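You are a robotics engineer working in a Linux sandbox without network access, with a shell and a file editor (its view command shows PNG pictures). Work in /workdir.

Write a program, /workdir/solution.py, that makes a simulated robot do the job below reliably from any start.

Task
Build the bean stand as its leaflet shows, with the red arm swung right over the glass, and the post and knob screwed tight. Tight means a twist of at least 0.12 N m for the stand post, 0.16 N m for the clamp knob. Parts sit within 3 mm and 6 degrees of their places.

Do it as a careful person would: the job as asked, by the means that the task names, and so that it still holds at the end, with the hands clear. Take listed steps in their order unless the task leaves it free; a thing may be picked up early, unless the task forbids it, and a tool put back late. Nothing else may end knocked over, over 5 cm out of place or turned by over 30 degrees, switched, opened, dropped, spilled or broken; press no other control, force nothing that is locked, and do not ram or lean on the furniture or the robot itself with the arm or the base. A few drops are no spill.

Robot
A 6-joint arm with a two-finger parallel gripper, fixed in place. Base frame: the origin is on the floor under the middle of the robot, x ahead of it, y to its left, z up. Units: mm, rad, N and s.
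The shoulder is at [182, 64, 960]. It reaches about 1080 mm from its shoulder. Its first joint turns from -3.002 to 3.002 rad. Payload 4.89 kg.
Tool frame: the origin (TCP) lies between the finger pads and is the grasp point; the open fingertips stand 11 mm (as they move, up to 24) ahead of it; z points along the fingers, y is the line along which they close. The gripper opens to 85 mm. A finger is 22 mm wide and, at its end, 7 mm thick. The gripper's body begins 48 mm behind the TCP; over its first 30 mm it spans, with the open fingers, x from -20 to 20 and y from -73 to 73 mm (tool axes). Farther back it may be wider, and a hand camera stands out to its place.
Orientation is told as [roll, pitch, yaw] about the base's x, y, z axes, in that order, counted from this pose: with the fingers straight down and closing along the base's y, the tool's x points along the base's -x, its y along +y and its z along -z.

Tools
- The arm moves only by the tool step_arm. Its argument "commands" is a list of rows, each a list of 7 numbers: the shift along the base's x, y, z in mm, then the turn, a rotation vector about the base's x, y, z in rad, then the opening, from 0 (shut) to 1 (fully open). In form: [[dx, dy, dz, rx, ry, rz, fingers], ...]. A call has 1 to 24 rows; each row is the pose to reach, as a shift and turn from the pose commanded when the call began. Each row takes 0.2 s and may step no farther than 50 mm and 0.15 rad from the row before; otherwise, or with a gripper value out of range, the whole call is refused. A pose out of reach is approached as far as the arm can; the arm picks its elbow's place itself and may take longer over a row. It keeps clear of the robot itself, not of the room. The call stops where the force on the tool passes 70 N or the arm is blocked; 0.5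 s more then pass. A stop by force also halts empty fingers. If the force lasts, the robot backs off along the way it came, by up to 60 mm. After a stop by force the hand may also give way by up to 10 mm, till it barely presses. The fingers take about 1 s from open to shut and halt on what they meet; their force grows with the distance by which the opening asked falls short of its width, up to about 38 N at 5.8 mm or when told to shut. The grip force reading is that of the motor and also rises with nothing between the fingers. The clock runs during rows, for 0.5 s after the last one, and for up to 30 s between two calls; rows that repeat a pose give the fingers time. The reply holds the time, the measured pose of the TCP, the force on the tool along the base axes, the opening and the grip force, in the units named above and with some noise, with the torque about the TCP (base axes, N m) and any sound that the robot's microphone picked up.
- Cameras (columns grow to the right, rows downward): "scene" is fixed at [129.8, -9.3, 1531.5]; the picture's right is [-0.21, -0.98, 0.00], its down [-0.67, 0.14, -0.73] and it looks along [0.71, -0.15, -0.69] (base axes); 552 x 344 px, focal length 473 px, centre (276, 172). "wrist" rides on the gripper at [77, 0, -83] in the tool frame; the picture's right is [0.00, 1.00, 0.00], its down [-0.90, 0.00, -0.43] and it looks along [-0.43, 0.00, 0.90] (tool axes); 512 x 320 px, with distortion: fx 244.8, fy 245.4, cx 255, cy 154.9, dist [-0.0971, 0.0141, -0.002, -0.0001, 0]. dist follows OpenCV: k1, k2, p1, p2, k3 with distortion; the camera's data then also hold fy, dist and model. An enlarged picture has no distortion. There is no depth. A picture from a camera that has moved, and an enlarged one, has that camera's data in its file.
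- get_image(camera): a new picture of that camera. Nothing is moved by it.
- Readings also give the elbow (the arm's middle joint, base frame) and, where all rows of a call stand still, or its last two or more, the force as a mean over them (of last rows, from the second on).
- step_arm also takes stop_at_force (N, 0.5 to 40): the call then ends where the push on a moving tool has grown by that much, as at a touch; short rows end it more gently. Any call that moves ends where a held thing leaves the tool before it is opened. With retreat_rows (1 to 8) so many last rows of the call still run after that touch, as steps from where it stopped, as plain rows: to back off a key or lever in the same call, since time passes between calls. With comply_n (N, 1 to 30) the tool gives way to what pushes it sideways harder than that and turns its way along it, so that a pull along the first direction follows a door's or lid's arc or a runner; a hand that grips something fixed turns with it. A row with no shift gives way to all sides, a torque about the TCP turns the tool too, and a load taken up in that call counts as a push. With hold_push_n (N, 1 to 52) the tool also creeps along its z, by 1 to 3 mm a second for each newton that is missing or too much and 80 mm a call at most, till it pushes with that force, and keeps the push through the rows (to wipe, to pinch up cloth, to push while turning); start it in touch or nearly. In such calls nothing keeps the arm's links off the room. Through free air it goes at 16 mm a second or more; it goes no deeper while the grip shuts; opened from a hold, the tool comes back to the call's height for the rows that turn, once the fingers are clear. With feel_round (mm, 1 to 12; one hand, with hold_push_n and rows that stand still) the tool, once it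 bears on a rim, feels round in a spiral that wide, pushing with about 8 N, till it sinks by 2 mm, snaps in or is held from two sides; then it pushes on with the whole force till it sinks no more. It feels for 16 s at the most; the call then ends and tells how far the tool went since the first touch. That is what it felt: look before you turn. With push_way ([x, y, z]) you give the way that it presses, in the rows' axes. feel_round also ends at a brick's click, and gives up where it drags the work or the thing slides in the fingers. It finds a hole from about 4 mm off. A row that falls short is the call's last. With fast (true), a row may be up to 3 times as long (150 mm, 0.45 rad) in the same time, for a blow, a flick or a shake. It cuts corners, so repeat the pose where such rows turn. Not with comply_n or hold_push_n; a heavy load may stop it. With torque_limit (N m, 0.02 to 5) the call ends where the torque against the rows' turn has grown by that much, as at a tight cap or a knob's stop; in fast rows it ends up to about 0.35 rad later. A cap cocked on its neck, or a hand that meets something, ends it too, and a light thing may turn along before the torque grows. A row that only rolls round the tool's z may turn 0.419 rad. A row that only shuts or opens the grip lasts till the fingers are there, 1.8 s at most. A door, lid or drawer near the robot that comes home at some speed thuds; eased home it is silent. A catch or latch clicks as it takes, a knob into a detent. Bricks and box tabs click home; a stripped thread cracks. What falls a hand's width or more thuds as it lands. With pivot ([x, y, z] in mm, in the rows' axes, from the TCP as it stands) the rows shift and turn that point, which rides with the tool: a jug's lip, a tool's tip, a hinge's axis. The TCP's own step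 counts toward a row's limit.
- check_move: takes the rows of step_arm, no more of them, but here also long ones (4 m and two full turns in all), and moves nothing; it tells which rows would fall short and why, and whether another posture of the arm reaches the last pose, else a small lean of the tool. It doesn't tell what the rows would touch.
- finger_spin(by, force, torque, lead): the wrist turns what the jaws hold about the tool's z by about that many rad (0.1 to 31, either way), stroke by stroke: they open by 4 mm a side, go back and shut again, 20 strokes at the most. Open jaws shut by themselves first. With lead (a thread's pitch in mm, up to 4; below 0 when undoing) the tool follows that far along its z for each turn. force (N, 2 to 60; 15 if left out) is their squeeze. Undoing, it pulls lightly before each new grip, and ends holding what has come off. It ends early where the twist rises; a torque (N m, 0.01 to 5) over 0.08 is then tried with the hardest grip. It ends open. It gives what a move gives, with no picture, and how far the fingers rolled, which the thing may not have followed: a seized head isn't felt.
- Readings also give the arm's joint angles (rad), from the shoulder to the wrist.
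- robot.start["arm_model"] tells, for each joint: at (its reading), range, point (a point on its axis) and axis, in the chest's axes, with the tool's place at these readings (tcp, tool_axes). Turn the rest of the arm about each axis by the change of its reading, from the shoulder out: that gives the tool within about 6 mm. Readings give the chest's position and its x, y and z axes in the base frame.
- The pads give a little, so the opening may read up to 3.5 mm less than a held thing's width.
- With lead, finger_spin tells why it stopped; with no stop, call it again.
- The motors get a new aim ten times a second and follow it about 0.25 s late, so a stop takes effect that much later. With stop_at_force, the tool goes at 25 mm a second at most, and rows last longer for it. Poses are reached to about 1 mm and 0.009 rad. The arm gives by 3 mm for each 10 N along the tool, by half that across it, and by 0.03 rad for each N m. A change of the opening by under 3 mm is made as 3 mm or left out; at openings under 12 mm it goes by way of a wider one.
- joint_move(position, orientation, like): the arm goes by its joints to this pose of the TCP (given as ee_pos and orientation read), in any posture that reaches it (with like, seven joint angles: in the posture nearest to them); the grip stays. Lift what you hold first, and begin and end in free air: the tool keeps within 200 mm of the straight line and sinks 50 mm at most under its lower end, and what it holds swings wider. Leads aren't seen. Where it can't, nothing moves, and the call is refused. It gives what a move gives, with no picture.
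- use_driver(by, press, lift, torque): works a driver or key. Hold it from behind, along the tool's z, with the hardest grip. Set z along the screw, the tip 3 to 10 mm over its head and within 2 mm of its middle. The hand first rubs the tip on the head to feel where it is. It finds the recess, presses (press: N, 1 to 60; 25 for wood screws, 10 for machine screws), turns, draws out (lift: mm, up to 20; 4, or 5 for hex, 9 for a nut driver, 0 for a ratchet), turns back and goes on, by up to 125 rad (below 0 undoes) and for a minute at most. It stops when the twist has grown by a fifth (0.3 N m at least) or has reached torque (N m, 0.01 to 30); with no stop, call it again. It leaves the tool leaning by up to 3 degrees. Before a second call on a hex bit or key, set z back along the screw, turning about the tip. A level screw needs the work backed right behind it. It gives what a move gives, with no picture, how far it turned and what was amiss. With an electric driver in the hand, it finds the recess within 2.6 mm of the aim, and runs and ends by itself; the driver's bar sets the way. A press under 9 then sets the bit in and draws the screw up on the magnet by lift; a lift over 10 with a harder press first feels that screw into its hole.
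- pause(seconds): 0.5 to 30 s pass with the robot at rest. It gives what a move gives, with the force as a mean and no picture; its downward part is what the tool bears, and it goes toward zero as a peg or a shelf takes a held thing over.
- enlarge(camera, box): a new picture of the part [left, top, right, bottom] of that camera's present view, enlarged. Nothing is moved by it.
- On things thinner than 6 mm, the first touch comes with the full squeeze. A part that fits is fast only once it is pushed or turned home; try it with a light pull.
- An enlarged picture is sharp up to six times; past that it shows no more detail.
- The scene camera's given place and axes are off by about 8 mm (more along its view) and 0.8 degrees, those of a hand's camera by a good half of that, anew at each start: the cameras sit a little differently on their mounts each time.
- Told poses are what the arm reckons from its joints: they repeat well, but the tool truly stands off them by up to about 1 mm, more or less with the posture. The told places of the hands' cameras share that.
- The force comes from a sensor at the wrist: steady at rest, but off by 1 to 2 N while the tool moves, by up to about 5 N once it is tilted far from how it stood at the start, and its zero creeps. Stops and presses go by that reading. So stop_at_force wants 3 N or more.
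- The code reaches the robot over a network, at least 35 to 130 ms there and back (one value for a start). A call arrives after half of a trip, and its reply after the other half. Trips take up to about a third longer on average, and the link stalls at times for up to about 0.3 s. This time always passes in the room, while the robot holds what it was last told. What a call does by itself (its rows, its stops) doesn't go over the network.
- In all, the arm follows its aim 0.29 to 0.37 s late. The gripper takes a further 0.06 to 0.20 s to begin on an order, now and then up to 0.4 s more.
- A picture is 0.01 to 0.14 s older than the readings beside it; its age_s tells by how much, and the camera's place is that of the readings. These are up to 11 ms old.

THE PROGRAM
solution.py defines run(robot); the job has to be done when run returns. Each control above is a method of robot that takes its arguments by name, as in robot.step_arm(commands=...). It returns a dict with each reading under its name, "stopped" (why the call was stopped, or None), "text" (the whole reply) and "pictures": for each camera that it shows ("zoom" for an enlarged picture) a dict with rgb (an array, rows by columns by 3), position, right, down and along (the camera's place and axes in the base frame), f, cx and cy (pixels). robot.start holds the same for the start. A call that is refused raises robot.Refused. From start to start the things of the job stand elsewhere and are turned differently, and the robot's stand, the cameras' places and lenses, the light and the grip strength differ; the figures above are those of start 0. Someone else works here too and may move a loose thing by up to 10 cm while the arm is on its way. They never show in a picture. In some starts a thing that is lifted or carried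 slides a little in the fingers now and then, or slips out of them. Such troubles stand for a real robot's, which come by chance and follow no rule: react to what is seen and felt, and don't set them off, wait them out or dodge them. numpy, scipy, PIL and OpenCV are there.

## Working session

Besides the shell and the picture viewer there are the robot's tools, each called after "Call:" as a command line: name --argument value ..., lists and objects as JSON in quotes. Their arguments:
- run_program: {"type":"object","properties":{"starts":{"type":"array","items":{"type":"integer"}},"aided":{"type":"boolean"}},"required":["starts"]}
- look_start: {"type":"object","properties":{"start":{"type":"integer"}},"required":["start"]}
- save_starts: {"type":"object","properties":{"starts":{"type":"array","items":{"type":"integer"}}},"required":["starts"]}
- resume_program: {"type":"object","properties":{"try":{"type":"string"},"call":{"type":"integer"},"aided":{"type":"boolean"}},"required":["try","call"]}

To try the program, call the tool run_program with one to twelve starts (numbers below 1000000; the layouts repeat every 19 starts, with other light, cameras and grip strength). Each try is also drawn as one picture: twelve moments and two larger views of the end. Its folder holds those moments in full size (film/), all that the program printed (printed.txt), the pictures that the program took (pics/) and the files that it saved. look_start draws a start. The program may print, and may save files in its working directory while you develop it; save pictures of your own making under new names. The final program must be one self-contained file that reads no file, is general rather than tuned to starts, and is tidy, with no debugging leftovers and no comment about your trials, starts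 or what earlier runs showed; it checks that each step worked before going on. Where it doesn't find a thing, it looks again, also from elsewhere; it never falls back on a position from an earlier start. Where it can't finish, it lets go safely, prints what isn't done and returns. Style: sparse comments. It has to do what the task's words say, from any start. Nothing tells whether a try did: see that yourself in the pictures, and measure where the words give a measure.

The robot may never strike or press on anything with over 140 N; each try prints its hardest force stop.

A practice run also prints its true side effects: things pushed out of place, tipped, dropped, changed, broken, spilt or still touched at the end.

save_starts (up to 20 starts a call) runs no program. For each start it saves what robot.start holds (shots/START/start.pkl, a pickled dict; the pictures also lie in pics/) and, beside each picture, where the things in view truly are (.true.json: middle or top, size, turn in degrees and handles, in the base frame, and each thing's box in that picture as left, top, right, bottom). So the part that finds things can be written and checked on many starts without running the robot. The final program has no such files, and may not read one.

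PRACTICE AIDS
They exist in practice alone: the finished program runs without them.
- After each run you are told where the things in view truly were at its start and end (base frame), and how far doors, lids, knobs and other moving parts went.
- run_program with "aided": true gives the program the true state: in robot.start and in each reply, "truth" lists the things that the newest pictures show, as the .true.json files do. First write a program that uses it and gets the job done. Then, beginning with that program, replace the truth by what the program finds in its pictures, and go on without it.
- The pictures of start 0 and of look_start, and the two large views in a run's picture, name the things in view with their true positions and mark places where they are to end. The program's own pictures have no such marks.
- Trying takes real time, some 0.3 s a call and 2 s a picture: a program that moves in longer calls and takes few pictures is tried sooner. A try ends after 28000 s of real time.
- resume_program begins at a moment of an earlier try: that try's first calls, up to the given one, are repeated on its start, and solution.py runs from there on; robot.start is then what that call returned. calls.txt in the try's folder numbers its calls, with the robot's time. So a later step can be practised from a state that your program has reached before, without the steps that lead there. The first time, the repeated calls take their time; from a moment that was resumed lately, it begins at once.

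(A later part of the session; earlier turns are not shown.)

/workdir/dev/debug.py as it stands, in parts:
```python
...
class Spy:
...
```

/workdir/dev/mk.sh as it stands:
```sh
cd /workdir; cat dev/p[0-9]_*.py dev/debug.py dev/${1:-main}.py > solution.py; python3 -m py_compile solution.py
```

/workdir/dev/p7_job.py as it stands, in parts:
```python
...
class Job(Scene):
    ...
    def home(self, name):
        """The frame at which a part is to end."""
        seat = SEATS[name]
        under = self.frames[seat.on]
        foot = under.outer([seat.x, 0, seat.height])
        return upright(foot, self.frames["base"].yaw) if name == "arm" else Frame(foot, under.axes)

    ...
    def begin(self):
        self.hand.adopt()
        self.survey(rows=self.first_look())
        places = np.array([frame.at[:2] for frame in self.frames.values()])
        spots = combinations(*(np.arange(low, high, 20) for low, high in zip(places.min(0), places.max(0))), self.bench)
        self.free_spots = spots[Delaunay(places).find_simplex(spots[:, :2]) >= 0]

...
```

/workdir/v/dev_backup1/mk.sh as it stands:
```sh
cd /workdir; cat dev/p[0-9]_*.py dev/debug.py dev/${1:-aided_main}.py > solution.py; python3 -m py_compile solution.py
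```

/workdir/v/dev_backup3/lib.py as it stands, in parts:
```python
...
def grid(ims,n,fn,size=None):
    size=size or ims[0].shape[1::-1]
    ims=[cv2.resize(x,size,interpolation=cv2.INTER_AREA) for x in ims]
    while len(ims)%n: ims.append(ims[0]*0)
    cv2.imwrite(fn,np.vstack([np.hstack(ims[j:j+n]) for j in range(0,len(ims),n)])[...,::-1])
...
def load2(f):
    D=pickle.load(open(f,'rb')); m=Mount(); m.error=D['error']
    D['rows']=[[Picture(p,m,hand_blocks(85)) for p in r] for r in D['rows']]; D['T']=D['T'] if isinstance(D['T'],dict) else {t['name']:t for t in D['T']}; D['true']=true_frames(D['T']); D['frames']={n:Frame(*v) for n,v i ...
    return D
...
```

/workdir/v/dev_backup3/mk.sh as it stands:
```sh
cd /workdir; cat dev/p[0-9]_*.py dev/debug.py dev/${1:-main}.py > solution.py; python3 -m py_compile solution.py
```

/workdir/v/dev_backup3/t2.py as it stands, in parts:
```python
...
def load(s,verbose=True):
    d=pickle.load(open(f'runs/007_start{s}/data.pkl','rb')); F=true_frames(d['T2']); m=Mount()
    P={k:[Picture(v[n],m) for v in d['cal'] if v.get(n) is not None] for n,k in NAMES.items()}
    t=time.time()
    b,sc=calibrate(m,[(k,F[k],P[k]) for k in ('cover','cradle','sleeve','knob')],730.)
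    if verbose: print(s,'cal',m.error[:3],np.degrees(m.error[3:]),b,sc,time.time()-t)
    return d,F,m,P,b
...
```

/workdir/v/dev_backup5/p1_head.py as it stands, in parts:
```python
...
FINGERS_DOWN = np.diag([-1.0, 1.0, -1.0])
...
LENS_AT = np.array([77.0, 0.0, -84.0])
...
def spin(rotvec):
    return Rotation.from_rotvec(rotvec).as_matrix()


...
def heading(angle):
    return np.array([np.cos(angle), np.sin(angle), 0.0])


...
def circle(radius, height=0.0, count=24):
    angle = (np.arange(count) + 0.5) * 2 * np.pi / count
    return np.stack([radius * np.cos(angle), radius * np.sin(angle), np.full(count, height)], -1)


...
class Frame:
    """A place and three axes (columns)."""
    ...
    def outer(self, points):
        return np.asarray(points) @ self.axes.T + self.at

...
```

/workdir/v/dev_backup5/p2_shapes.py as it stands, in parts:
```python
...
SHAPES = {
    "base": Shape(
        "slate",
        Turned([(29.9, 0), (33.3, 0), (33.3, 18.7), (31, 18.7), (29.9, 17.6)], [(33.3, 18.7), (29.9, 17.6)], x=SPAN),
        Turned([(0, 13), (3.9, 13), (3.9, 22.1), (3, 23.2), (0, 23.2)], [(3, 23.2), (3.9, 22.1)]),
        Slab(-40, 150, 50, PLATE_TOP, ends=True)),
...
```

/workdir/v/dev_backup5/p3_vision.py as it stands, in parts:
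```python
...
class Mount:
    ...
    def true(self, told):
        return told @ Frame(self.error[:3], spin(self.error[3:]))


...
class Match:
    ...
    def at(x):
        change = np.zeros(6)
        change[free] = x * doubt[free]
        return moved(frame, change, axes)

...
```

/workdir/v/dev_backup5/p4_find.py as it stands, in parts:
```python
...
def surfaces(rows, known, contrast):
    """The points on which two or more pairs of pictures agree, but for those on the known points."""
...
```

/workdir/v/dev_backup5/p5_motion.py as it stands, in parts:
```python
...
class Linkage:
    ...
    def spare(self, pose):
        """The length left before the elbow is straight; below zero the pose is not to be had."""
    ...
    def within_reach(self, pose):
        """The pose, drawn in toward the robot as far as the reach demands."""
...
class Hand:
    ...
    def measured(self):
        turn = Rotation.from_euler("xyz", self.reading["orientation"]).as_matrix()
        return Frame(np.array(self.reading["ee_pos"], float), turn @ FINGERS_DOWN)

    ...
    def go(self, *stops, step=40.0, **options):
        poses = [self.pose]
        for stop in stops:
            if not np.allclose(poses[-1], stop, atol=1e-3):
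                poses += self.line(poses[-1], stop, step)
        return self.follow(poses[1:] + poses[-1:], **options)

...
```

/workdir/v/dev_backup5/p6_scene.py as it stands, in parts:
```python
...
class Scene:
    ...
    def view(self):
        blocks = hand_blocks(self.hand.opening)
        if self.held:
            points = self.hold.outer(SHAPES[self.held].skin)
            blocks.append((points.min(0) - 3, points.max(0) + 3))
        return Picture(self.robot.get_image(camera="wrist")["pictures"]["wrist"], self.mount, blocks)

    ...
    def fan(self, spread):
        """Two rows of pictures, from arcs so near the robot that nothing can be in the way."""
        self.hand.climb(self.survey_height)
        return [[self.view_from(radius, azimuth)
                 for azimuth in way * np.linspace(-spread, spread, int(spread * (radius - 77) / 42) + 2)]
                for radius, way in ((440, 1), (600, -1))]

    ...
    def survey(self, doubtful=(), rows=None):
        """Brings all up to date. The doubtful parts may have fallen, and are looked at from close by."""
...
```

View /workdir/v/a.png

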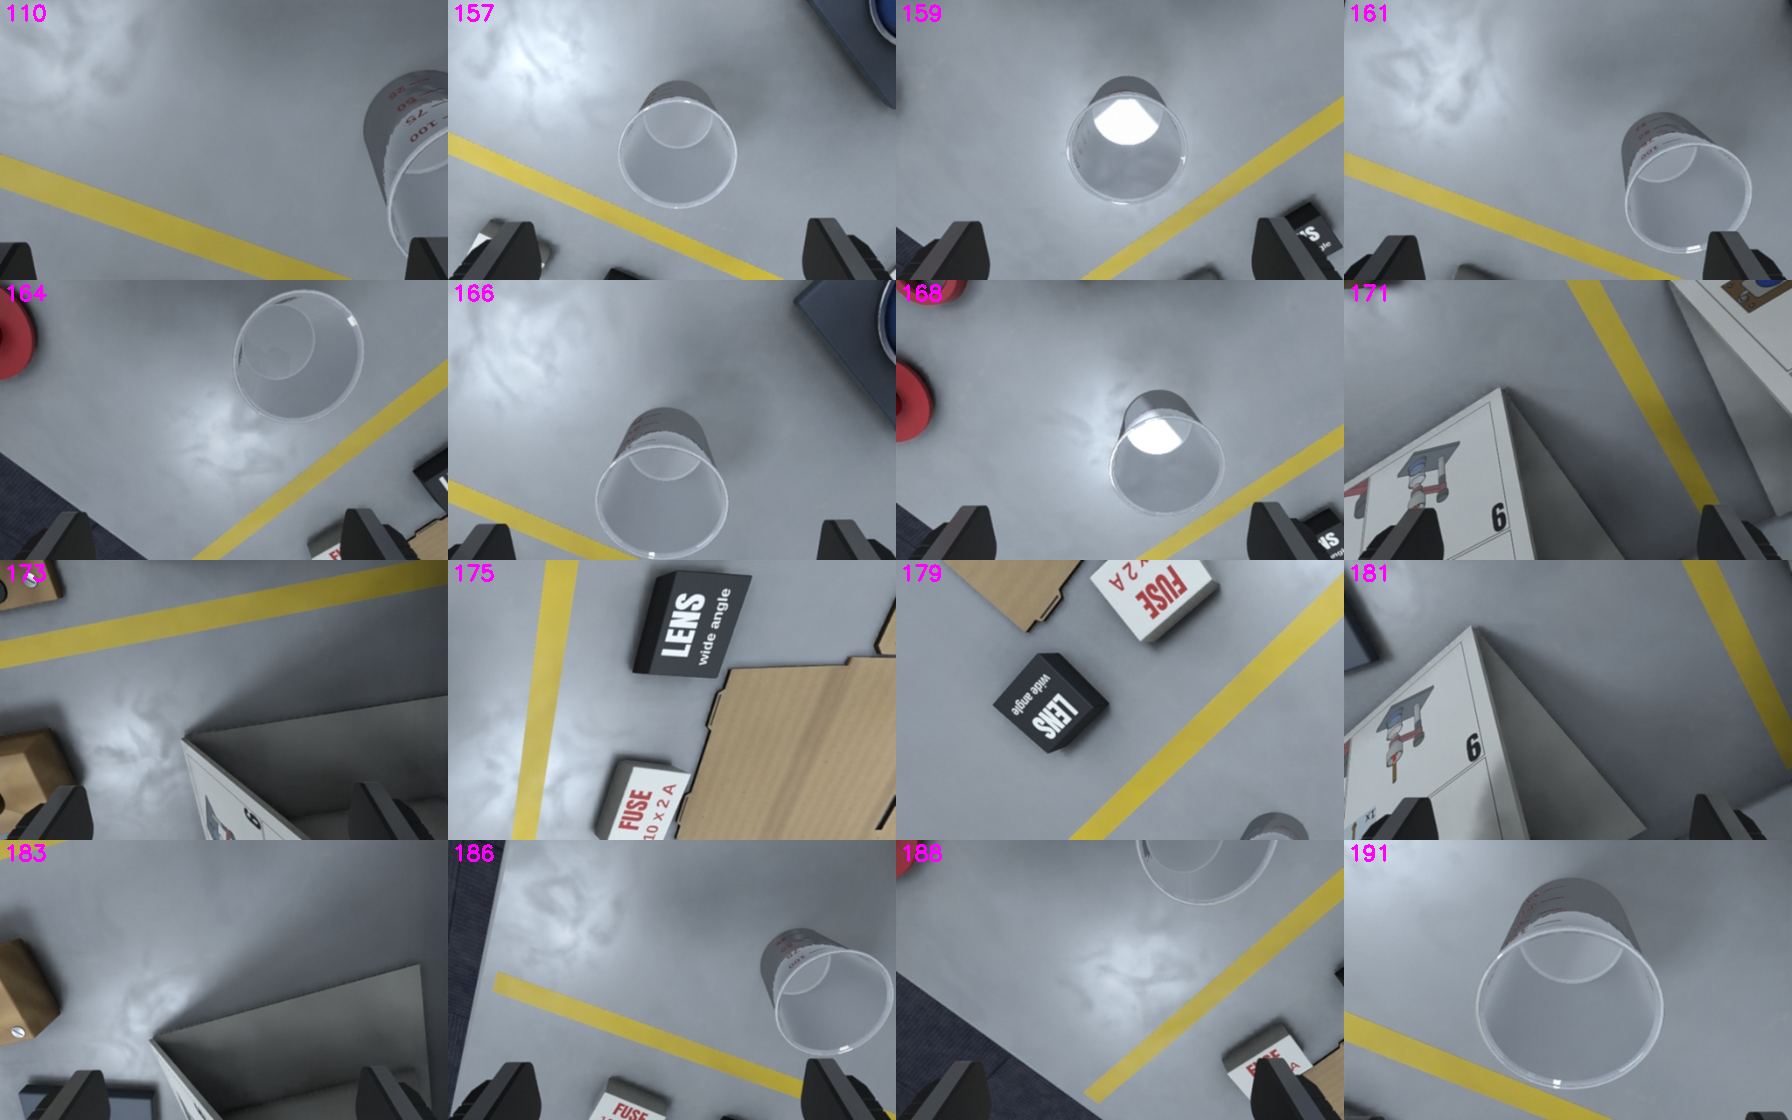

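```bash
cd /workdir && cp solution.py v/final_a.py && grep -n "log(\|note(\|keep_close(" dev/p6_scene.py | cut -c1-200; cat dev/main.py; sh dev/mk.sh
```

```text
147:        note("measure", name, picture, shape, frame, share, others, np.degrees(frame.axes[:2, 2]), frame.at - self.frames[name].at)
180:                log("  neighbour", name, score)
236:            log("  find", name, np.sort([o[0] for o in options])[::-1][:4], frame and off_truth(name, frame))
265:        log("  relocate", name, [(round(s, 2), f.outer(middle).round(), round(np.degrees(leaning(f)))) for s, f in options[:8]], true_middle(name))
285:        keep_close(self, name, [guess], pictures)
295:        note("close", name, pictures[0], shape, fits[0][1], fits[0][0], (), np.degrees(leaning(fits[0][1]))) if fits else log("  nothing there")
348:        log("calibrated", self.mount.error[:3], np.degrees(self.mount.error[3:]), self.bench, scatter, [len(p) for n, _, p in sightings])
358:        log("bench", self.bench, self.white)
_run = run
def run(robot):
    try:
        _run(Spy(robot))
    except Exception as e:
        log(traceback.format_exc()); print('FAILED', repr(e))
```

Call:
run_program --starts '[88]'

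```text
start 88: the program ran to its end; ended at 930 s after 474 calls; force stops 0; side effects: none; picture: runs/054_start88/film.png
truly, at the start (base frame, mm): stand base middle [903.0, 67.0, 741.0], turned -63.0 degrees; glass cradle middle [1070.0, -40.0, 742.0], turned 26.0 degrees; measuring glass middle [920.0, -193.0, 763.0], turned -80.0 degrees; spacer sleeve middle [624.0, 65.0, 745.0], turned -28.0 degrees; swing arm middle [795.0, -4.0, 741.0], turned -52.0 degrees; bean hopper middle [643.0, 173.0, 772.0], turned 52.0 degrees; stopper rod middle [720.0, 140.0, 806.0], turned -45.0 degrees; hopper cover middle [786.0, -119.0, 742.0], turned 149.0 degrees; stand post middle [679.0, 99.0, 800.0], turned -45.0 degrees; clamp knob middle [723.0, -70.0, 741.0], turned -39.0 degrees
truly, at the end (base frame, mm): stand base middle [902.0, 67.0, 741.0], turned -63.0 degrees; glass cradle middle [923.0, 28.0, 756.0], turned 21.0 degrees; measuring glass middle [923.0, 28.0, 781.0], turned -66.0 degrees; spacer sleeve middle [877.0, 116.0, 830.0], turned -56.0 degrees; swing arm middle [902.0, 69.0, 854.0], turned -62.0 degrees; bean hopper middle [924.0, 27.0, 868.0], turned 48.0 degrees; stopper rod middle [924.0, 26.0, 900.0], turned -52.0 degrees; hopper cover middle [924.0, 26.0, 917.0], turned 162.0 degrees; stand post middle [877.0, 116.0, 810.0], turned -117.0 degrees; clamp knob middle [877.0, 116.0, 878.0], turned -23.0 degrees; bean stand leaflet middle [1071.0, 200.0, 863.0], turned -46.0 degrees
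truly, parts that move: brown mailer left inner wall turns from 90 (shut) to 0 (open) degrees: 0 at the start, 0 to 0 on the way, 0 at the end; brown mailer left wall top turns from 90 (shut) to 0 (open) degrees: 0 at the start, 0 to 0 on the way, 0 at the end; brown mailer left outer wall turns from 90 (shut) to 0 (open) degrees: -0 at the start, -0 to -0 on the way, -0 at the end; brown mailer left front ear turns from 90 (shut) to 0 (open) degrees: -0 at the start, -0 to -0 on the way, -0 at the end; brown mailer left lid wing turns from 90 (shut) to 0 (open) degrees: 0 at the start, 0 to 0 on the way, 0 at the end
The bean stand is built.
```

Call:
save_starts --starts '[88]'

```text
shots/88: start.pkl, pics/000_scene.true.json, pics/000_wrist.true.json
```

```bash
cd /workdir && cat runs/053_start88/pics/157_zoom.json; echo; cat runs/053_start88/pics/117_wrist.json; echo; cat dev/lib.py | head -60; head -30 runs/054_start88/log.txt | cut -c1-200
```

```text
{"position": [884.8, -102.9, 957.7], "right": [0.2769, 0.9609, -0.0], "down": [0.8687, -0.2502, 0.4276], "along": [0.4109, -0.1185, -0.904], "f": 418.2, "cx": 268.4, "cy": 182.9, "age_s": 0.043}
{"position": [387.3, -158.3, 1164.0], "right": [0.4341, 0.9009, 0.0028], "down": [0.8142, -0.3936, 0.4269], "along": [0.3857, -0.183, -0.9043], "f": 244.8, "cx": 255.0, "cy": 154.9, "fy": 245.4, "dist": [-0.0971, 0.0141, -0.002, -0.0001, 0], "model": "radial", "age_s": 0.036}
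import glob,pickle,sys,time,re,traceback
import numpy as np
np.set_printoptions(precision=2,suppress=True,linewidth=200)
for _f in sorted(glob.glob('/workdir/dev/p[0-9]_*.py')): exec(compile(open(_f).read(),_f,'exec'))
NAMES={'stand base':'base','glass cradle':'cradle','measuring glass':'glass','spacer sleeve':'sleeve','swing arm':'arm','bean hopper':'hopper','stopper rod':'rod','hopper cover':'cover','stand post':'post','clamp knob':'knob'}
def true_frames(T):
    out={}
    for n,k in NAMES.items():
        if n not in T: continue
        t=T[n]; yaw=np.radians(t['yaw']); p=np.array([*t['centre'][:2],t['foot_top_z'][0]])
        if k=='base': p=p-55*heading(yaw)
        if k=='arm': p=p-53*heading(yaw)
        out[k]=upright(p,yaw)
    return out
def draw(pic,shape,frame,s=2,col=(0,255,0),im=None,others=()):
    if im is None: im=cv2.resize((255*(pic.rgb/255)**0.8).astype('u1'),None,fx=s,fy=s,interpolation=cv2.INTER_CUBIC)
    p,uv,n=outline(pic,shape,frame,others)
    for u in uv: cv2.circle(im,tuple(np.round(((u+.5)*s-.5)*16).astype(int)),16,col,-1,cv2.LINE_AA,4)
    return im
def grid(ims,n,fn,size=None):
    size=size or ims[0].shape[1::-1]
    ims=[cv2.resize(x,size,interpolation=cv2.INTER_AREA) for x in ims]
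    while len(ims)%n: ims.append(ims[0]*0)
    cv2.imwrite(fn,np.vstack([np.hstack(ims[j:j+n]) for j in range(0,len(ims),n)])[...,::-1])
import json,os
def saved(run,mount,opening=85):
    out=[]
    for f in sorted(glob.glob(f'/workdir/runs/{run}/pics/*_zoom.json')+glob.glob(f'/workdir/runs/{run}/pics/*_wrist.json')):
        d=json.load(open(f)); d['rgb']=cv2.imread(f[:-4]+'png')[...,::-1]; out.append(Picture(d,mount,opening)); out[-1].file=os.path.basename(f)
    return out
def noted(run,i,m,opening):
    P=[p for p in saved(run,m,opening) if 'zoom' in p.file]
    ref=cv2.resize(cv2.imread(glob.glob(f'/workdir/runs/{run}/n{i:03d}_*.jpg')[0]),(64,40),interpolation=cv2.INTER_AREA)[...,::-1].astype(float)
    return min(P,key=lambda p:np.abs(cv2.resize(255*(p.rgb/255)**.8,(64,40),interpolation=cv2.INTER_AREA)-ref).mean())
def mount_of(run):
    for fn in ('log.txt','printed.txt'):
        if os.path.exists(f'/workdir/runs/{run}/{fn}'):
            for l in open(f'/workdir/runs/{run}/{fn}'):
                if l.startswith('calibrated'):
                    v=[float(x) for x in re.findall(r'-?\d+\.\d*',l)[:6]]; m=Mount(); m.error=np.r_[v[:3],np.radians(v[3:])]; return m
def surveys():
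    out={}
    for f in sorted(glob.glob('/workdir/runs/*/survey.pkl')):
        s=int(f.split('start')[1].split('/')[0]); out[s]=f
    return dict(sorted(out.items()))
def load_survey(f,calibrated=False):
    D=pickle.load(open(f,'rb')); run=f.split('/')[-2]
    m=(mount_of(run) if calibrated else None) or Mount()
    T={}
    for t in D['T']: T.setdefault(t['name'],t)
    return [[Picture(p,m) for p in pair] for pair in D['pairs']],true_frames(T),T,D['pivot']
def surveys2():
    out={}
    for f in sorted(glob.glob('/workdir/runs/*/survey2.pkl')): out[int(f.split('start')[1].split('/')[0])]=f
    return dict(sorted(out.items()))
def load2(f):
    D=pickle.load(open(f,'rb')); m=Mount(); m.error=D['error']
    D['rows']=[[Picture(p,m,hand_blocks(85)) for p in r] for r in D['rows']]; D['T']=D['T'] if isinstance(D['T'],dict) else {t['name']:t for t in D['T']}; D['true']=true_frames(D['T']); D['frames']={n:Frame(*v) for n,v in D['frames'].items()}
    return D
def relief_image(D,fix=None):
bench 734.8 [147.44 150.11 149.6 ]
  find hopper [0.61 0.52] [639.3 163.4 734.8]
  find cradle [0.58] [1063.3  -42.6  734.8]
  find cover [0.46] [ 786.9 -123.   734.8]
  find knob [0.37] [723.7 -73.8 734.8]
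  find sleeve [0.36] [618.9  55.4 734.8]
  find rod [0.27 0.17] [718.1 135.4 758.8]
  find glass [0.29 0.24 0.14 0.11] [ 920.1 -195.   734.8]
  find post [0.25 0.19 0.17 0.12] [674.1  91.  737.8]
calibrated [3.4  3.77 0.58] [0.33 0.23 0.89] 730.14 0.17 [10, 2, 6]
  find base [0.6 0.3] [878.23 114.17 730.14]
  find hopper [0.79 0.74] [644.1  173.   730.14]
  find cradle [0.68 0.25] [1069.3   -40.6   730.14]
  find cover [0.61] [ 785.3  -119.8   730.14]
  find arm [0.6] [763.18  37.71 730.14]
  find knob [0.64] [722.9  -70.6  730.14]
  find sleeve [0.69] [624.9   65.   730.14]
  find rod [0.44 0.14] [720.9  139.4  754.14]
  find glass [0.41 0.31 0.16 0.12] [ 918.1  -193.    730.14]
  find post [0.46 0.23 0.18 0.18] [680.1   99.   733.14]
  find base [0.64] [878.23 115.37 730.14]
  find hopper [0.81] [644.1  173.   730.14]
  find cradle [0.75] [1070.9   -40.6   730.14]
  find cover [0.64] [ 786.1  -118.6   730.14]
  find arm [0.59] [763.6   38.21 730.14]
  find knob [0.61] [722.9  -70.6  730.14]
  find sleeve [0.73] [624.9   65.   730.14]
  find rod [0.51 0.5  0.21] [721.3  139.4  754.14]
  find glass [0.53 0.53] [ 918.9  -191.8   730.14]
  find post [0.53 0.53 0.18] [680.1   99.   733.14]
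```

```bash
cd /workdir && sed -n 60,100p dev/lib.py; cat > dev/replay.py <<'E'
exec(open('/workdir/dev/lib.py').read())
def log(*a): print(*[round(float(x),2) if isinstance(x,(float,np.floating)) else x for x in a],flush=True)
def note(kind,name,pic,shape,frame,share,others,*more): log('  ',kind,name,frame.at,share,*more)
def keep_close(*a): pass
def true_middle(n): return ''
def off_truth(n,f): return f.at
class Replay:
    Refused=RuntimeError
    def __init__(self,run,start):
        self.start=pickle.load(open(f'/workdir/shots/{start}/start.pkl','rb'))
        self.files=[f for f in sorted(glob.glob(f'/workdir/runs/{run}/pics/*.json')) if not os.path.basename(f).startswith('000')]
        self.reading=dict(self.start,stopped=None,text=''); self.trace=[]
        self.tool=Frame(np.array(self.start['ee_pos'],float),Rotation.from_euler('xyz',self.start['orientation']).as_matrix()@FINGERS_DOWN)
    def skip_to(self,n): self.files=[f for f in self.files if int(os.path.basename(f)[:3])>=n]
    def step_arm(self,commands,**k):
        t0=self.tool
        for r in commands:
            self.tool=Frame(t0.at+r[:3],spin(r[3:6])@t0.axes); self.trace.append((os.path.basename(self.files[0])[:3] if self.files else '',self.tool,r[6]*85))
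        e=Rotation.from_matrix(self.tool.axes@FINGERS_DOWN).as_euler('xyz')
        self.reading=dict(self.reading,ee_pos=self.tool.at.tolist(),orientation=e.tolist(),grip_width=r[6]*85)
        return self.reading
    def next(self,kind):
        f=self.files.pop(0); d=json.load(open(f)); d['rgb']=cv2.imread(f[:-4]+'png')[...,::-1]
        off=np.linalg.norm(self.tool.outer(LENS_AT)-d['position'])
        if kind not in f or off>5: print('MISMATCH',kind,f,off)
        return dict(self.reading,pictures={kind:d})
    def get_image(self,camera): return self.next('wrist')
    def enlarge(self,camera,box): return self.next('zoom')
E
cat > dev/t30.py <<'E'
exec(open('/workdir/dev/replay.py').read())
r=Replay('053_start88',88); job=Job(r); job.begin()
fx=[job.fixtures.copy()]
job.frames['cradle']=job.home('cradle'); job.done.append('cradle')
r.skip_to(117); r.trace=[]
_nf=job.note_fixtures
def nf(rows):
    _nf(rows); fx.append(job.fixtures.copy())
job.note_fixtures=nf
job.survey(['glass'])
pickle.dump(dict(fx=fx,trace=[(n,t.at,t.axes,o) for n,t,o in r.trace],frames={n:(f.at,f.axes) for n,f in job.frames.items()},error=job.mount.error,bench=job.bench,white=job.white),open('/workdir/v/r88.pkl','wb'))
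E
python3 dev/t30.py 2>&1 | cut -c1-700 | tail -50
```

```text
def relief_image(D,fix=None):
    fix=D['fixtures'] if fix is None else fix
    H=np.zeros((400,500),np.float32); c=np.clip(((fix[:,:2]-[400,-450])/2).astype(int),0,[399,499]); np.maximum.at(H,tuple(c.T),fix[:,2]-D['bench'])
    H=cv2.dilate(H,np.ones((2,2)))
    im=cv2.applyColorMap(np.clip(H*2,0,255).astype('u1'),cv2.COLORMAP_TURBO)[...,::-1].copy(); im[H==0]=0
    for n,f in D['frames'].items():
        c=np.clip(((f.outer(SHAPES[n].skin)[:,:2]-[400,-450])/2).astype(int),0,[399,499]); im[tuple(c.T)]=im[tuple(c.T)]//2+110
    return im[::-1,::-1]

def log(*a): print(*a)
def fake_job(run,pk=None):
    pk=pk or sorted(glob.glob(f'/workdir/runs/{run}/again*.pkl'),key=os.path.getmtime)[-1]
    D=load2(pk if '/' in pk else f'/workdir/runs/{run}/{pk}.pkl')
    class R: start=pickle.load(open('/workdir/shots/0/start.pkl','rb'))
    J=Job(R); J.linkage.pivot=D['pivot']; J.frames=D['frames']; J.done=D['done']; J.bench=D['bench']; J.white=D['white']; J.fixtures=D['fixtures']; J.mount.error=D['error']
    A=load2(f'/workdir/runs/{run}/survey2.pkl')
    places=np.array([f.at[:2] for f in A['frames'].values()])
    spots=combinations(*(np.arange(low, high, 20) for low, high in zip(places.min(0), places.max(0))), J.bench)
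    J.free_spots=spots[Delaunay(places).find_simplex(spots[:, :2]) >= 0]
    return J,D
  find sleeve [0.35] [618.9  55.4 734.7]
  find rod [0.28 0.15] [718.1 135.4 758.7]
  find glass [0.3  0.24 0.12 0.11] [ 919.3 -195.   734.7]
  find post [0.24 0.19 0.18 0.1 ] [674.9  91.  737.7]
calibrated [3.42 3.78 0.54] [0.33 0.22 0.89] 730.2 0.18 [10, 2, 6]
  find base [0.58 0.3 ] [875.92 113.21 730.2 ]
  find hopper [0.79 0.74] [644.1 173.  730.2]
  find cradle [0.69 0.25] [1069.3  -40.6  730.2]
  find cover [0.61] [ 785.3 -119.8  730.2]
  find arm [0.61] [763.18  37.71 730.2 ]
  find knob [0.64] [722.9 -70.6 730.2]
  find sleeve [0.69] [624.9  65.  730.2]
  find rod [0.45 0.14] [720.9 139.4 754.2]
  find glass [0.42 0.3  0.16 0.12] [ 918.1 -193.   730.2]
  find post [0.46 0.23 0.19 0.14] [680.1  98.2 733.2]
  find base [0.63] [878.23 115.37 730.2 ]
  find hopper [0.82] [644.1 173.  730.2]
  find cradle [0.75] [1070.1  -40.6  730.2]
  find cover [0.64] [ 786.1 -118.6  730.2]
  find arm [0.59] [763.18  38.51 730.2 ]
  find knob [0.61] [722.9 -70.6 730.2]
  find sleeve [0.74] [624.9  65.  730.2]
  find rod [0.51 0.5  0.21] [721.3 139.4 754.2]
  find glass [0.55 0.55] [ 918.9 -191.8  730.2]
  find post [0.49 0.49 0.18] [679.3  99.  733.2]
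  find base [0.41 0.39 0.17] [878.11 113.68 730.2 ]
  find hopper [0.78] [644.1 173.  730.2]
  find cover [0.59] [ 785.3 -119.4  730.2]
  find arm [0.58] [763.18  37.71 730.2 ]
  find knob [0.64] [722.9 -70.6 730.2]
  find sleeve [0.7] [624.1  65.  730.2]
  find rod [0.46 0.45 0.14] [720.5 139.4 754.2]
  find post [0.45 0.45 0.24 0.19] [680.1  98.2 733.2]
  find base [0.45 0.43 0.18] [879.06 115.76 730.2 ]
  find hopper [0.82] [644.1 173.  730.2]
  find cover [0.61] [ 786.1 -119.4  730.2]
  find arm [0.59] [763.18  38.51 730.2 ]
  find knob [0.6] [722.9 -69.8 730.2]
  find sleeve [0.69] [624.9  65.  730.2]
  find rod [0.52 0.5  0.21] [720.9 139.4 754.2]
  find post [0.52 0.52 0.18 0.14] [680.1  99.  733.2]
  relocate glass [(1.25, array([ 958., -124.,  763.]), 0), (1.11, array([ 963., -126.,  763.]), 180), (0.61, array([ 926., -169.,  756.]), 85), (0.54, array([ 959., -112.,  756.]), 85), (0.5, array([ 938., -112.,  756.]), 85), (0.46, array([ 958., -123.,  763.]), 0), (0.43, array([860., 331., 756.]), 85), (0.42, array([1097., -211.,  763.]), 180)] 
   close glass [ 960.15 -123.02  729.72] 0.48 0.0
   close glass [ 946.9  -211.7   757.47] 0.09 84.98
   close glass [ 960.21 -122.93  730.76] 0.47 0.0
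   close glass [871.79 324.45 753.6 ] 0.12 87.12
   close glass [1098.99 -208.94  795.13] 0.12 179.44
  nothing there
   close glass [887.24 311.07 756.48] 0.15 74.42
   close glass [ 957.73 -212.06  752.23] 0.09 84.47
```

```bash
cd /workdir && cat > dev/t31.py <<'E'
exec(open('/workdir/dev/lib.py').read())
D=pickle.load(open('v/r88.pkl','rb')); D['frames']={n:Frame(*f) for n,f in D['frames'].items()}
def img(fix):
    H=np.zeros((450,550),np.float32); c=np.clip(((fix[:,:2]-[450,-450])/2).astype(int),0,[449,549]); np.maximum.at(H,tuple(c.T),fix[:,2]-D['bench'])
    H=cv2.dilate(H,np.ones((2,2)))
    im=cv2.applyColorMap(np.clip(H*0.85,0,255).astype('u1'),cv2.COLORMAP_TURBO)[...,::-1].copy(); im[H==0]=0
    for n,f in D['frames'].items():
        c=np.clip(((f.outer(SHAPES[n].skin)[:,:2]-[450,-450])/2).astype(int),0,[449,549]); im[tuple(c.T)]=im[tuple(c.T)]//2+110
    return im
ims=[]
for k,fix in enumerate(D['fx']):
    im=img(fix)
    if k==1:
        for n,at,ax,o in D['trace']:
            if n>='157': cv2.circle(im,(int((at[1]+450)/2),int((at[0]-450)/2)),2,(255,255,255),-1)
    ims.append(cv2.resize(im[::-1,::-1],None,fx=1.6,fy=1.6))
    print(len(fix),(fix[:,2]>D['bench']+110).sum())
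grid(ims[:2],2,'v/a.png')
for n,at,ax,o in D['trace']:
    if n in('171','173','175','181','183','186'): print(n,at.round(),o,end=' | ')
E
python3 dev/t31.py
```

```text
24751 4056
17741 66
17690 66
171 [935. -97. 866.] 85.0 | 171 [930. -68. 866.] 85.0 | 171 [925. -38. 866.] 85.0 | 171 [920.  -9. 866.] 85.0 | 171 [914.  21. 866.] 85.0 | 171 [909.  50. 866.] 85.0 | 171 [904.  80. 866.] 85.0 | 171 [899. 110. 866.] 85.0 | 171 [894. 139. 866.] 85.0 | 171 [888. 169. 866.] 85.0 | 171 [883. 198. 866.] 85.0 | 171 [878. 228. 866.] 85.0 | 171 [873. 257. 866.] 85.0 | 171 [868. 287. 866.] 85.0 | 171 [862. 317. 866.] 85.0 | 171 [860. 331. 866.] 85.0 | 171 [860. 331. 866.] 85.0 | 171 [860. 331. 866.] 85.0 | 173 [860. 331. 866.] 85.0 | 173 [860. 331. 866.] 85.0 | 173 [860. 331. 866.] 85.0 | 173 [860. 331. 866.] 85.0 | 173 [860. 331. 866.] 85.0 | 173 [860. 331. 866.] 85.0 | 173 [860. 331. 866.] 85.0 | 173 [860. 331. 866.] 85.0 | 173 [860. 331. 866.] 85.0 | 173 [860. 331. 866.] 85.0 | 173 [860. 331. 866.] 85.0 | 173 [860. 331. 866.] 85.0 | 173 [860. 331. 866.] 85.0 | 173 [860. 331. 866.] 85.0 | 175 [863. 312. 867.] 85.0 | 175 [869. 273. 867.] 85.0 | 175 [874. 233. 868.] 85.0 | 175 [880. 194. 868.] 85.0 | 175 [886. 155. 869.] 85.0 | 175 [892. 116. 869.] 85.0 | 175 [898.  77. 870.] 85.0 | 175 [904.  37. 870.] 85.0 | 175 [910.  -2. 871.] 85.0 | 175 [916. -41. 871.] 85.0 | 175 [922. -80. 872.] 85.0 | 175 [ 928. -119.  872.] 85.0 | 175 [ 934. -159.  873.] 85.0 | 175 [ 937. -178.  873.] 85.0 | 175 [ 937. -178.  873.] 85.0 | 175 [ 937. -178.  873.] 85.0 | 181 [ 936. -160.  873.] 85.0 | 181 [ 933. -124.  872.] 85.0 | 181 [931. -88. 872.] 85.0 | 181 [929. -52. 871.] 85.0 | 181 [927. -16. 871.] 85.0 | 181 [925.  20. 870.] 85.0 | 181 [922.  56. 870.] 85.0 | 181 [920.  92. 869.] 85.0 | 181 [918. 129.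 869.] 85.0 | 181 [916. 165. 868.] 85.0 | 181 [914. 201. 868.] 85.0 | 181 [911. 237. 867.] 85.0 | 181 [909. 273. 867.] 85.0 | 181 [908. 291. 866.] 85.0 | 181 [908. 291. 866.] 85.0 | 181 [908. 291. 866.] 85.0 | 183 [908. 291. 866.] 85.0 | 183 [908. 291. 866.] 85.0 | 183 [908. 291. 866.] 85.0 | 183 [908. 291. 866.] 85.0 | 183 [908. 291. 866.] 85.0 | 183 [908. 291. 866.] 85.0 | 183 [908. 291. 866.] 85.0 | 183 [908. 291. 866.] 85.0 | 183 [908. 291. 866.] 85.0 | 183 [908. 291. 866.] 85.0 | 183 [908. 291. 866.] 85.0 | 183 [908. 291. 866.] 85.0 | 183 [908. 291. 866.] 85.0 | 183 [908. 291. 866.] 85.0 | 186 [909. 272. 867.] 85.0 | 186 [910. 235. 867.] 85.0 | 186 [911. 198. 868.] 85.0 | 186 [913. 160. 868.] 85.0 | 186 [914. 123. 869.] 85.0 | 186 [915.  86. 869.] 85.0 | 186 [916.  48. 870.] 85.0 | 186 [918.  11. 870.] 85.0 | 186 [919. -26. 871.] 85.0 | 186 [920. -64. 871.] 85.0 | 186 [ 921. -101.  872.] 85.0 | 186 [ 923. -138.  872.] 85.0 | 186 [ 924. -176.  873.] 85.0 | 186 [ 924. -194.  873.] 85.0 | 186 [ 924. -194.  873.] 85.0 | 186 [ 924. -194.  873.] 85.0 | 
```

View /workdir/v/a.png

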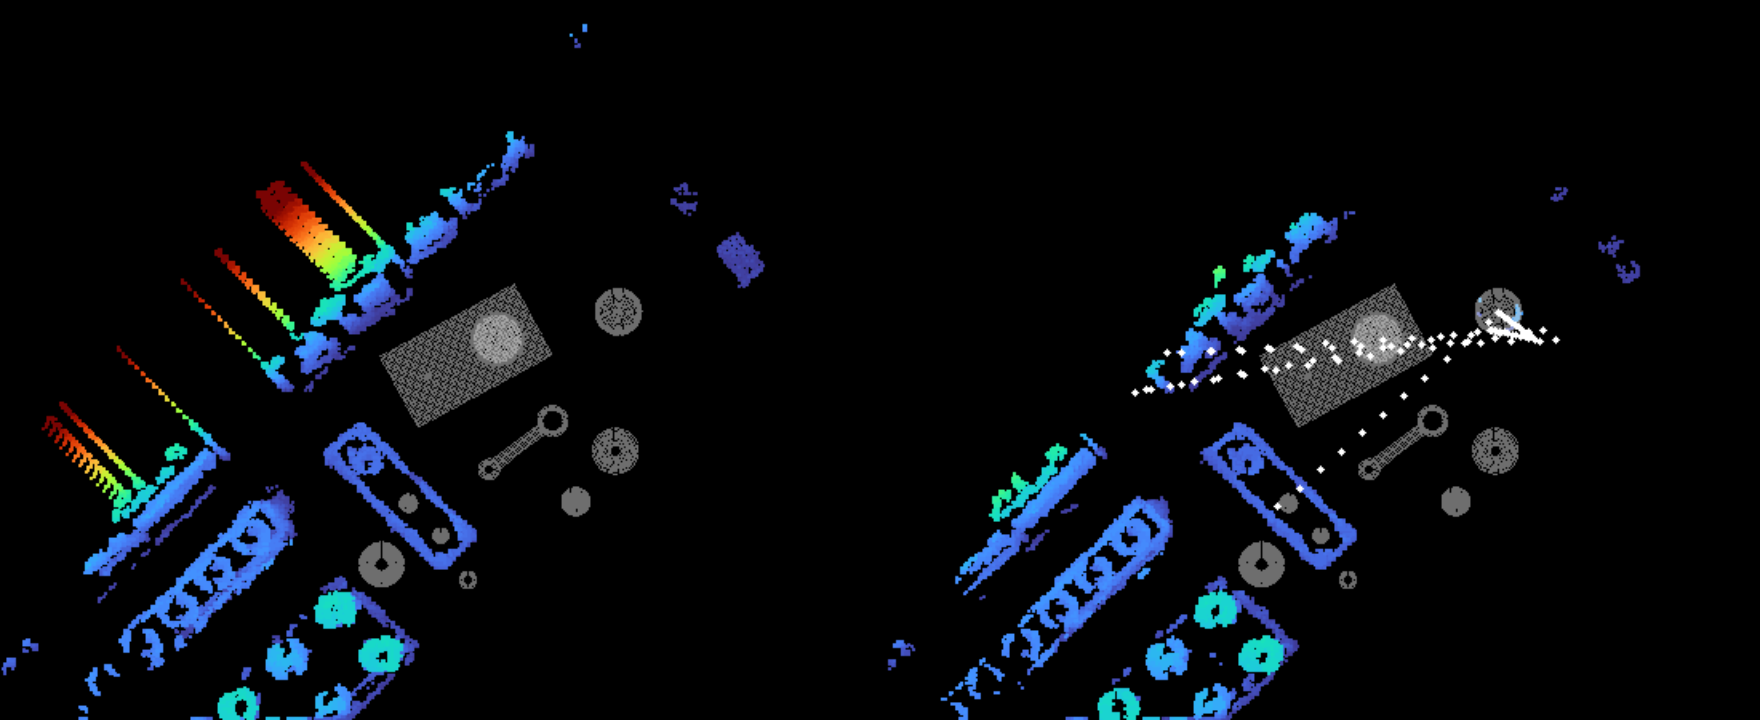

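```bash
cd /workdir && python3 - <<'E'
import json,glob
seen={}
for s in range(19):
    for f in glob.glob(f'/workdir/shots/{s}/pics/*true.json'):
        for t in json.load(open(f))['things']:
            if 'leaflet' in t['name']: seen[s,t['name']]=t
for (s,n),t in sorted(seen.items()): print(s,n,t['centre'],t['size'],t['yaw'],t['tilt'],t['foot_top_z'])
E
ls runs/*/survey2.pkl | wc -l; ls runs/*/again*.pkl | wc -l; ls runs/*/survey2.pkl | sed 's/runs.//; s/.survey2.pkl//' | tr '\n' ' '; du -sh runs; df -h /workdir | tail -1
```

```text
17 bean stand leaflet [950.0, 179.0, 863.0] [420.0, 193.0, 265.0] -45.0 0 [730.0, 995.0]
41
245
025_start22 025_start35 026_start20 026_start33 026_start35 028_start47 029_start23 029_start47 030_start28 030_start32 030_start40 030_start41 031_start38 031_start39 031_start43 031_start44 032_start45 032_start46 032_start48 032_start49 033_start57 033_start58 033_start59 033_start60 040_start61 040_start62 040_start63 040_start64 041_start65 041_start66 041_start67 041_start68 045_start69 045_start70 045_start71 045_start72 046_start73 046_start74 046_start75 046_start76 054_start88 6.6G	runs
/dev/vda        252G  8.0G   74G  10% /
```

```bash
cd /workdir && mkdir -p v/pts && cat > dev/t32.py <<'E'
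exec(open('/workdir/dev/lib.py').read())
k=int(sys.argv[1])
fs=sorted(glob.glob('/workdir/runs/*/survey2.pkl'))+sorted(glob.glob('/workdir/runs/*/again*.pkl'))[::4]
for f in fs[k::2]:
    try:
        D=load2(f)
    except Exception as e:
        print(f,repr(e)); continue
    skins=np.vstack([fr.outer(SHAPES[n].skin) for n,fr in D['frames'].items()])
    p=surfaces(D['rows'],skins,4.5)
    p=p[(p[:,2]>D['bench']+14)&(p[:,2]<D['pivot'][2]+70)]
    p=p[cKDTree(p).query(p,8)[0][:,-1]<6]
    name=f.split('/')[-2]+'_'+os.path.basename(f)[:-4]
    pickle.dump(dict(points=p,bench=D['bench'],pivot=D['pivot'],fixtures=D['fixtures'],T=D['T'],frames={n:(x.at,x.axes) for n,x in D['frames'].items()}),open(f'v/pts/{name}.pkl','wb'))
E
time (OMP_NUM_THREADS=1 python3 dev/t32.py 0 & OMP_NUM_THREADS=1 python3 dev/t32.py 1; wait); ls v/pts | wc -l; python3 - <<'E'
import pickle,glob
seen={}
for f in sorted(glob.glob('/workdir/v/pts/*.pkl')):
    D=pickle.load(open(f,'rb')); s=int(f.split('start')[1].split('_')[0])%19
    for n,t in D['T'].items():
        if 'leaflet' in n: seen.setdefault((s,n),(t['centre'],t['size'],t['yaw']))
for k,v in sorted(seen.items()): print(k,v)
E
```

```text
103
(0, 'bean stand leaflet') ([1056.0, 215.0, 863.0], [420.0, 193.0, 265.0], -45.0)
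(0, 'lamp strip leaflet') ([692.0, 579.0, 863.0], [420.0, 193.0, 265.0], -45.0)
(1, 'bean stand leaflet') ([952.0, 239.0, 863.0], [420.0, 193.0, 265.0], -45.0)
(1, 'lamp strip leaflet') ([586.0, 614.0, 863.0], [420.0, 193.0, 265.0], -45.0)
(2, 'bean stand leaflet') ([959.0, 162.0, 863.0], [420.0, 193.0, 265.0], -45.0)
(2, 'lamp strip leaflet') ([621.0, 508.0, 863.0], [420.0, 193.0, 265.0], -45.0)
(3, 'bean stand leaflet') ([926.0, 134.0, 863.0], [420.0, 193.0, 265.0], -45.0)
(3, 'lamp strip leaflet') ([551.0, 508.0, 863.0], [420.0, 193.0, 265.0], -45.0)
(4, 'bean stand leaflet') ([898.0, 228.0, 863.0], [420.0, 193.0, 265.0], -45.0)
(4, 'lamp strip leaflet') ([551.0, 579.0, 863.0], [420.0, 193.0, 265.0], -45.0)
(4, 'mailer leaflet') ([1342.0, -178.0, 875.0], [420.0, 136.0, 290.0], -45.0)
(5, 'bean stand leaflet') ([938.0, 228.0, 863.0], [420.0, 193.0, 265.0], -43.0)
(5, 'lamp strip leaflet') ([621.0, 579.0, 863.0], [420.0, 193.0, 265.0], -45.0)
(6, 'bean stand leaflet') ([1008.0, 241.0, 863.0], [420.0, 193.0, 265.0], -46.0)
(7, 'bean stand leaflet') ([1044.0, 217.0, 863.0], [420.0, 193.0, 265.0], -47.0)
(8, 'bean stand leaflet') ([862.0, 319.0, 863.0], [420.0, 193.0, 265.0], -49.0)
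(9, 'bean stand leaflet') ([970.0, 158.0, 863.0], [420.0, 193.0, 265.0], -45.0)
(9, 'lamp strip leaflet') ([621.0, 508.0, 863.0], [420.0, 193.0, 265.0], -45.0)
(10, 'bean stand leaflet') ([1009.0, 103.0, 863.0], [420.0, 193.0, 265.0], -49.0)
(10, 'lamp strip leaflet') ([657.0, 473.0, 863.0], [420.0, 193.0, 265.0], -45.0)
(11, 'bean stand leaflet') ([985.0, 356.0, 863.0], [420.0, 193.0, 265.0], -45.0)
(11, 'lamp strip leaflet') ([621.0, 720.0, 863.0], [420.0, 193.0, 265.0], -45.0)
(13, 'bean stand leaflet') ([1092.0, 250.0, 863.0], [420.0, 193.0, 265.0], -45.0)
(14, 'bean stand leaflet') ([950.0, 183.0, 863.0], [420.0, 193.0, 265.0], -45.0)
(14, 'lamp strip leaflet') ([621.0, 508.0, 863.0], [420.0, 193.0, 265.0], -45.0)
(16, 'bean stand leaflet') ([985.0, 215.0, 863.0], [420.0, 193.0, 265.0], -45.0)
real	3m10.528s
user	5m53.731s
sys	0m6.853s
```

```bash
cd /workdir && cat > dev/board_main.py <<'E'
def run(robot):
    robot = Spy(robot)
    job = Job(robot)
    rows = job.fan(0.45)
    extra = {}
    for tilt, way in ((-0.5, 1), (-0.75, -1)):
        extra[tilt] = []
        for azimuth in way * np.linspace(-0.45, 0.45, 7):
            at = job.linkage.pivot + 600 * heading(azimuth)
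            pose = np.array([*at[:2], job.survey_height, azimuth, tilt])
            ok = job.hand.go(job.linkage.within_reach(pose), step=45.0)
            log(tilt, azimuth, ok, job.linkage.spare(pose), job.hand.measured.at - pose[:3])
            extra[tilt].append(job.view().data)
    pickle.dump(dict(rows=[[p.data for p in r] for r in rows], extra=extra, pivot=job.linkage.pivot, T=dict(_TRUTH)), open('boards.pkl', 'wb'))
E
sh dev/mk.sh board_main
```

```text
(no output)
```

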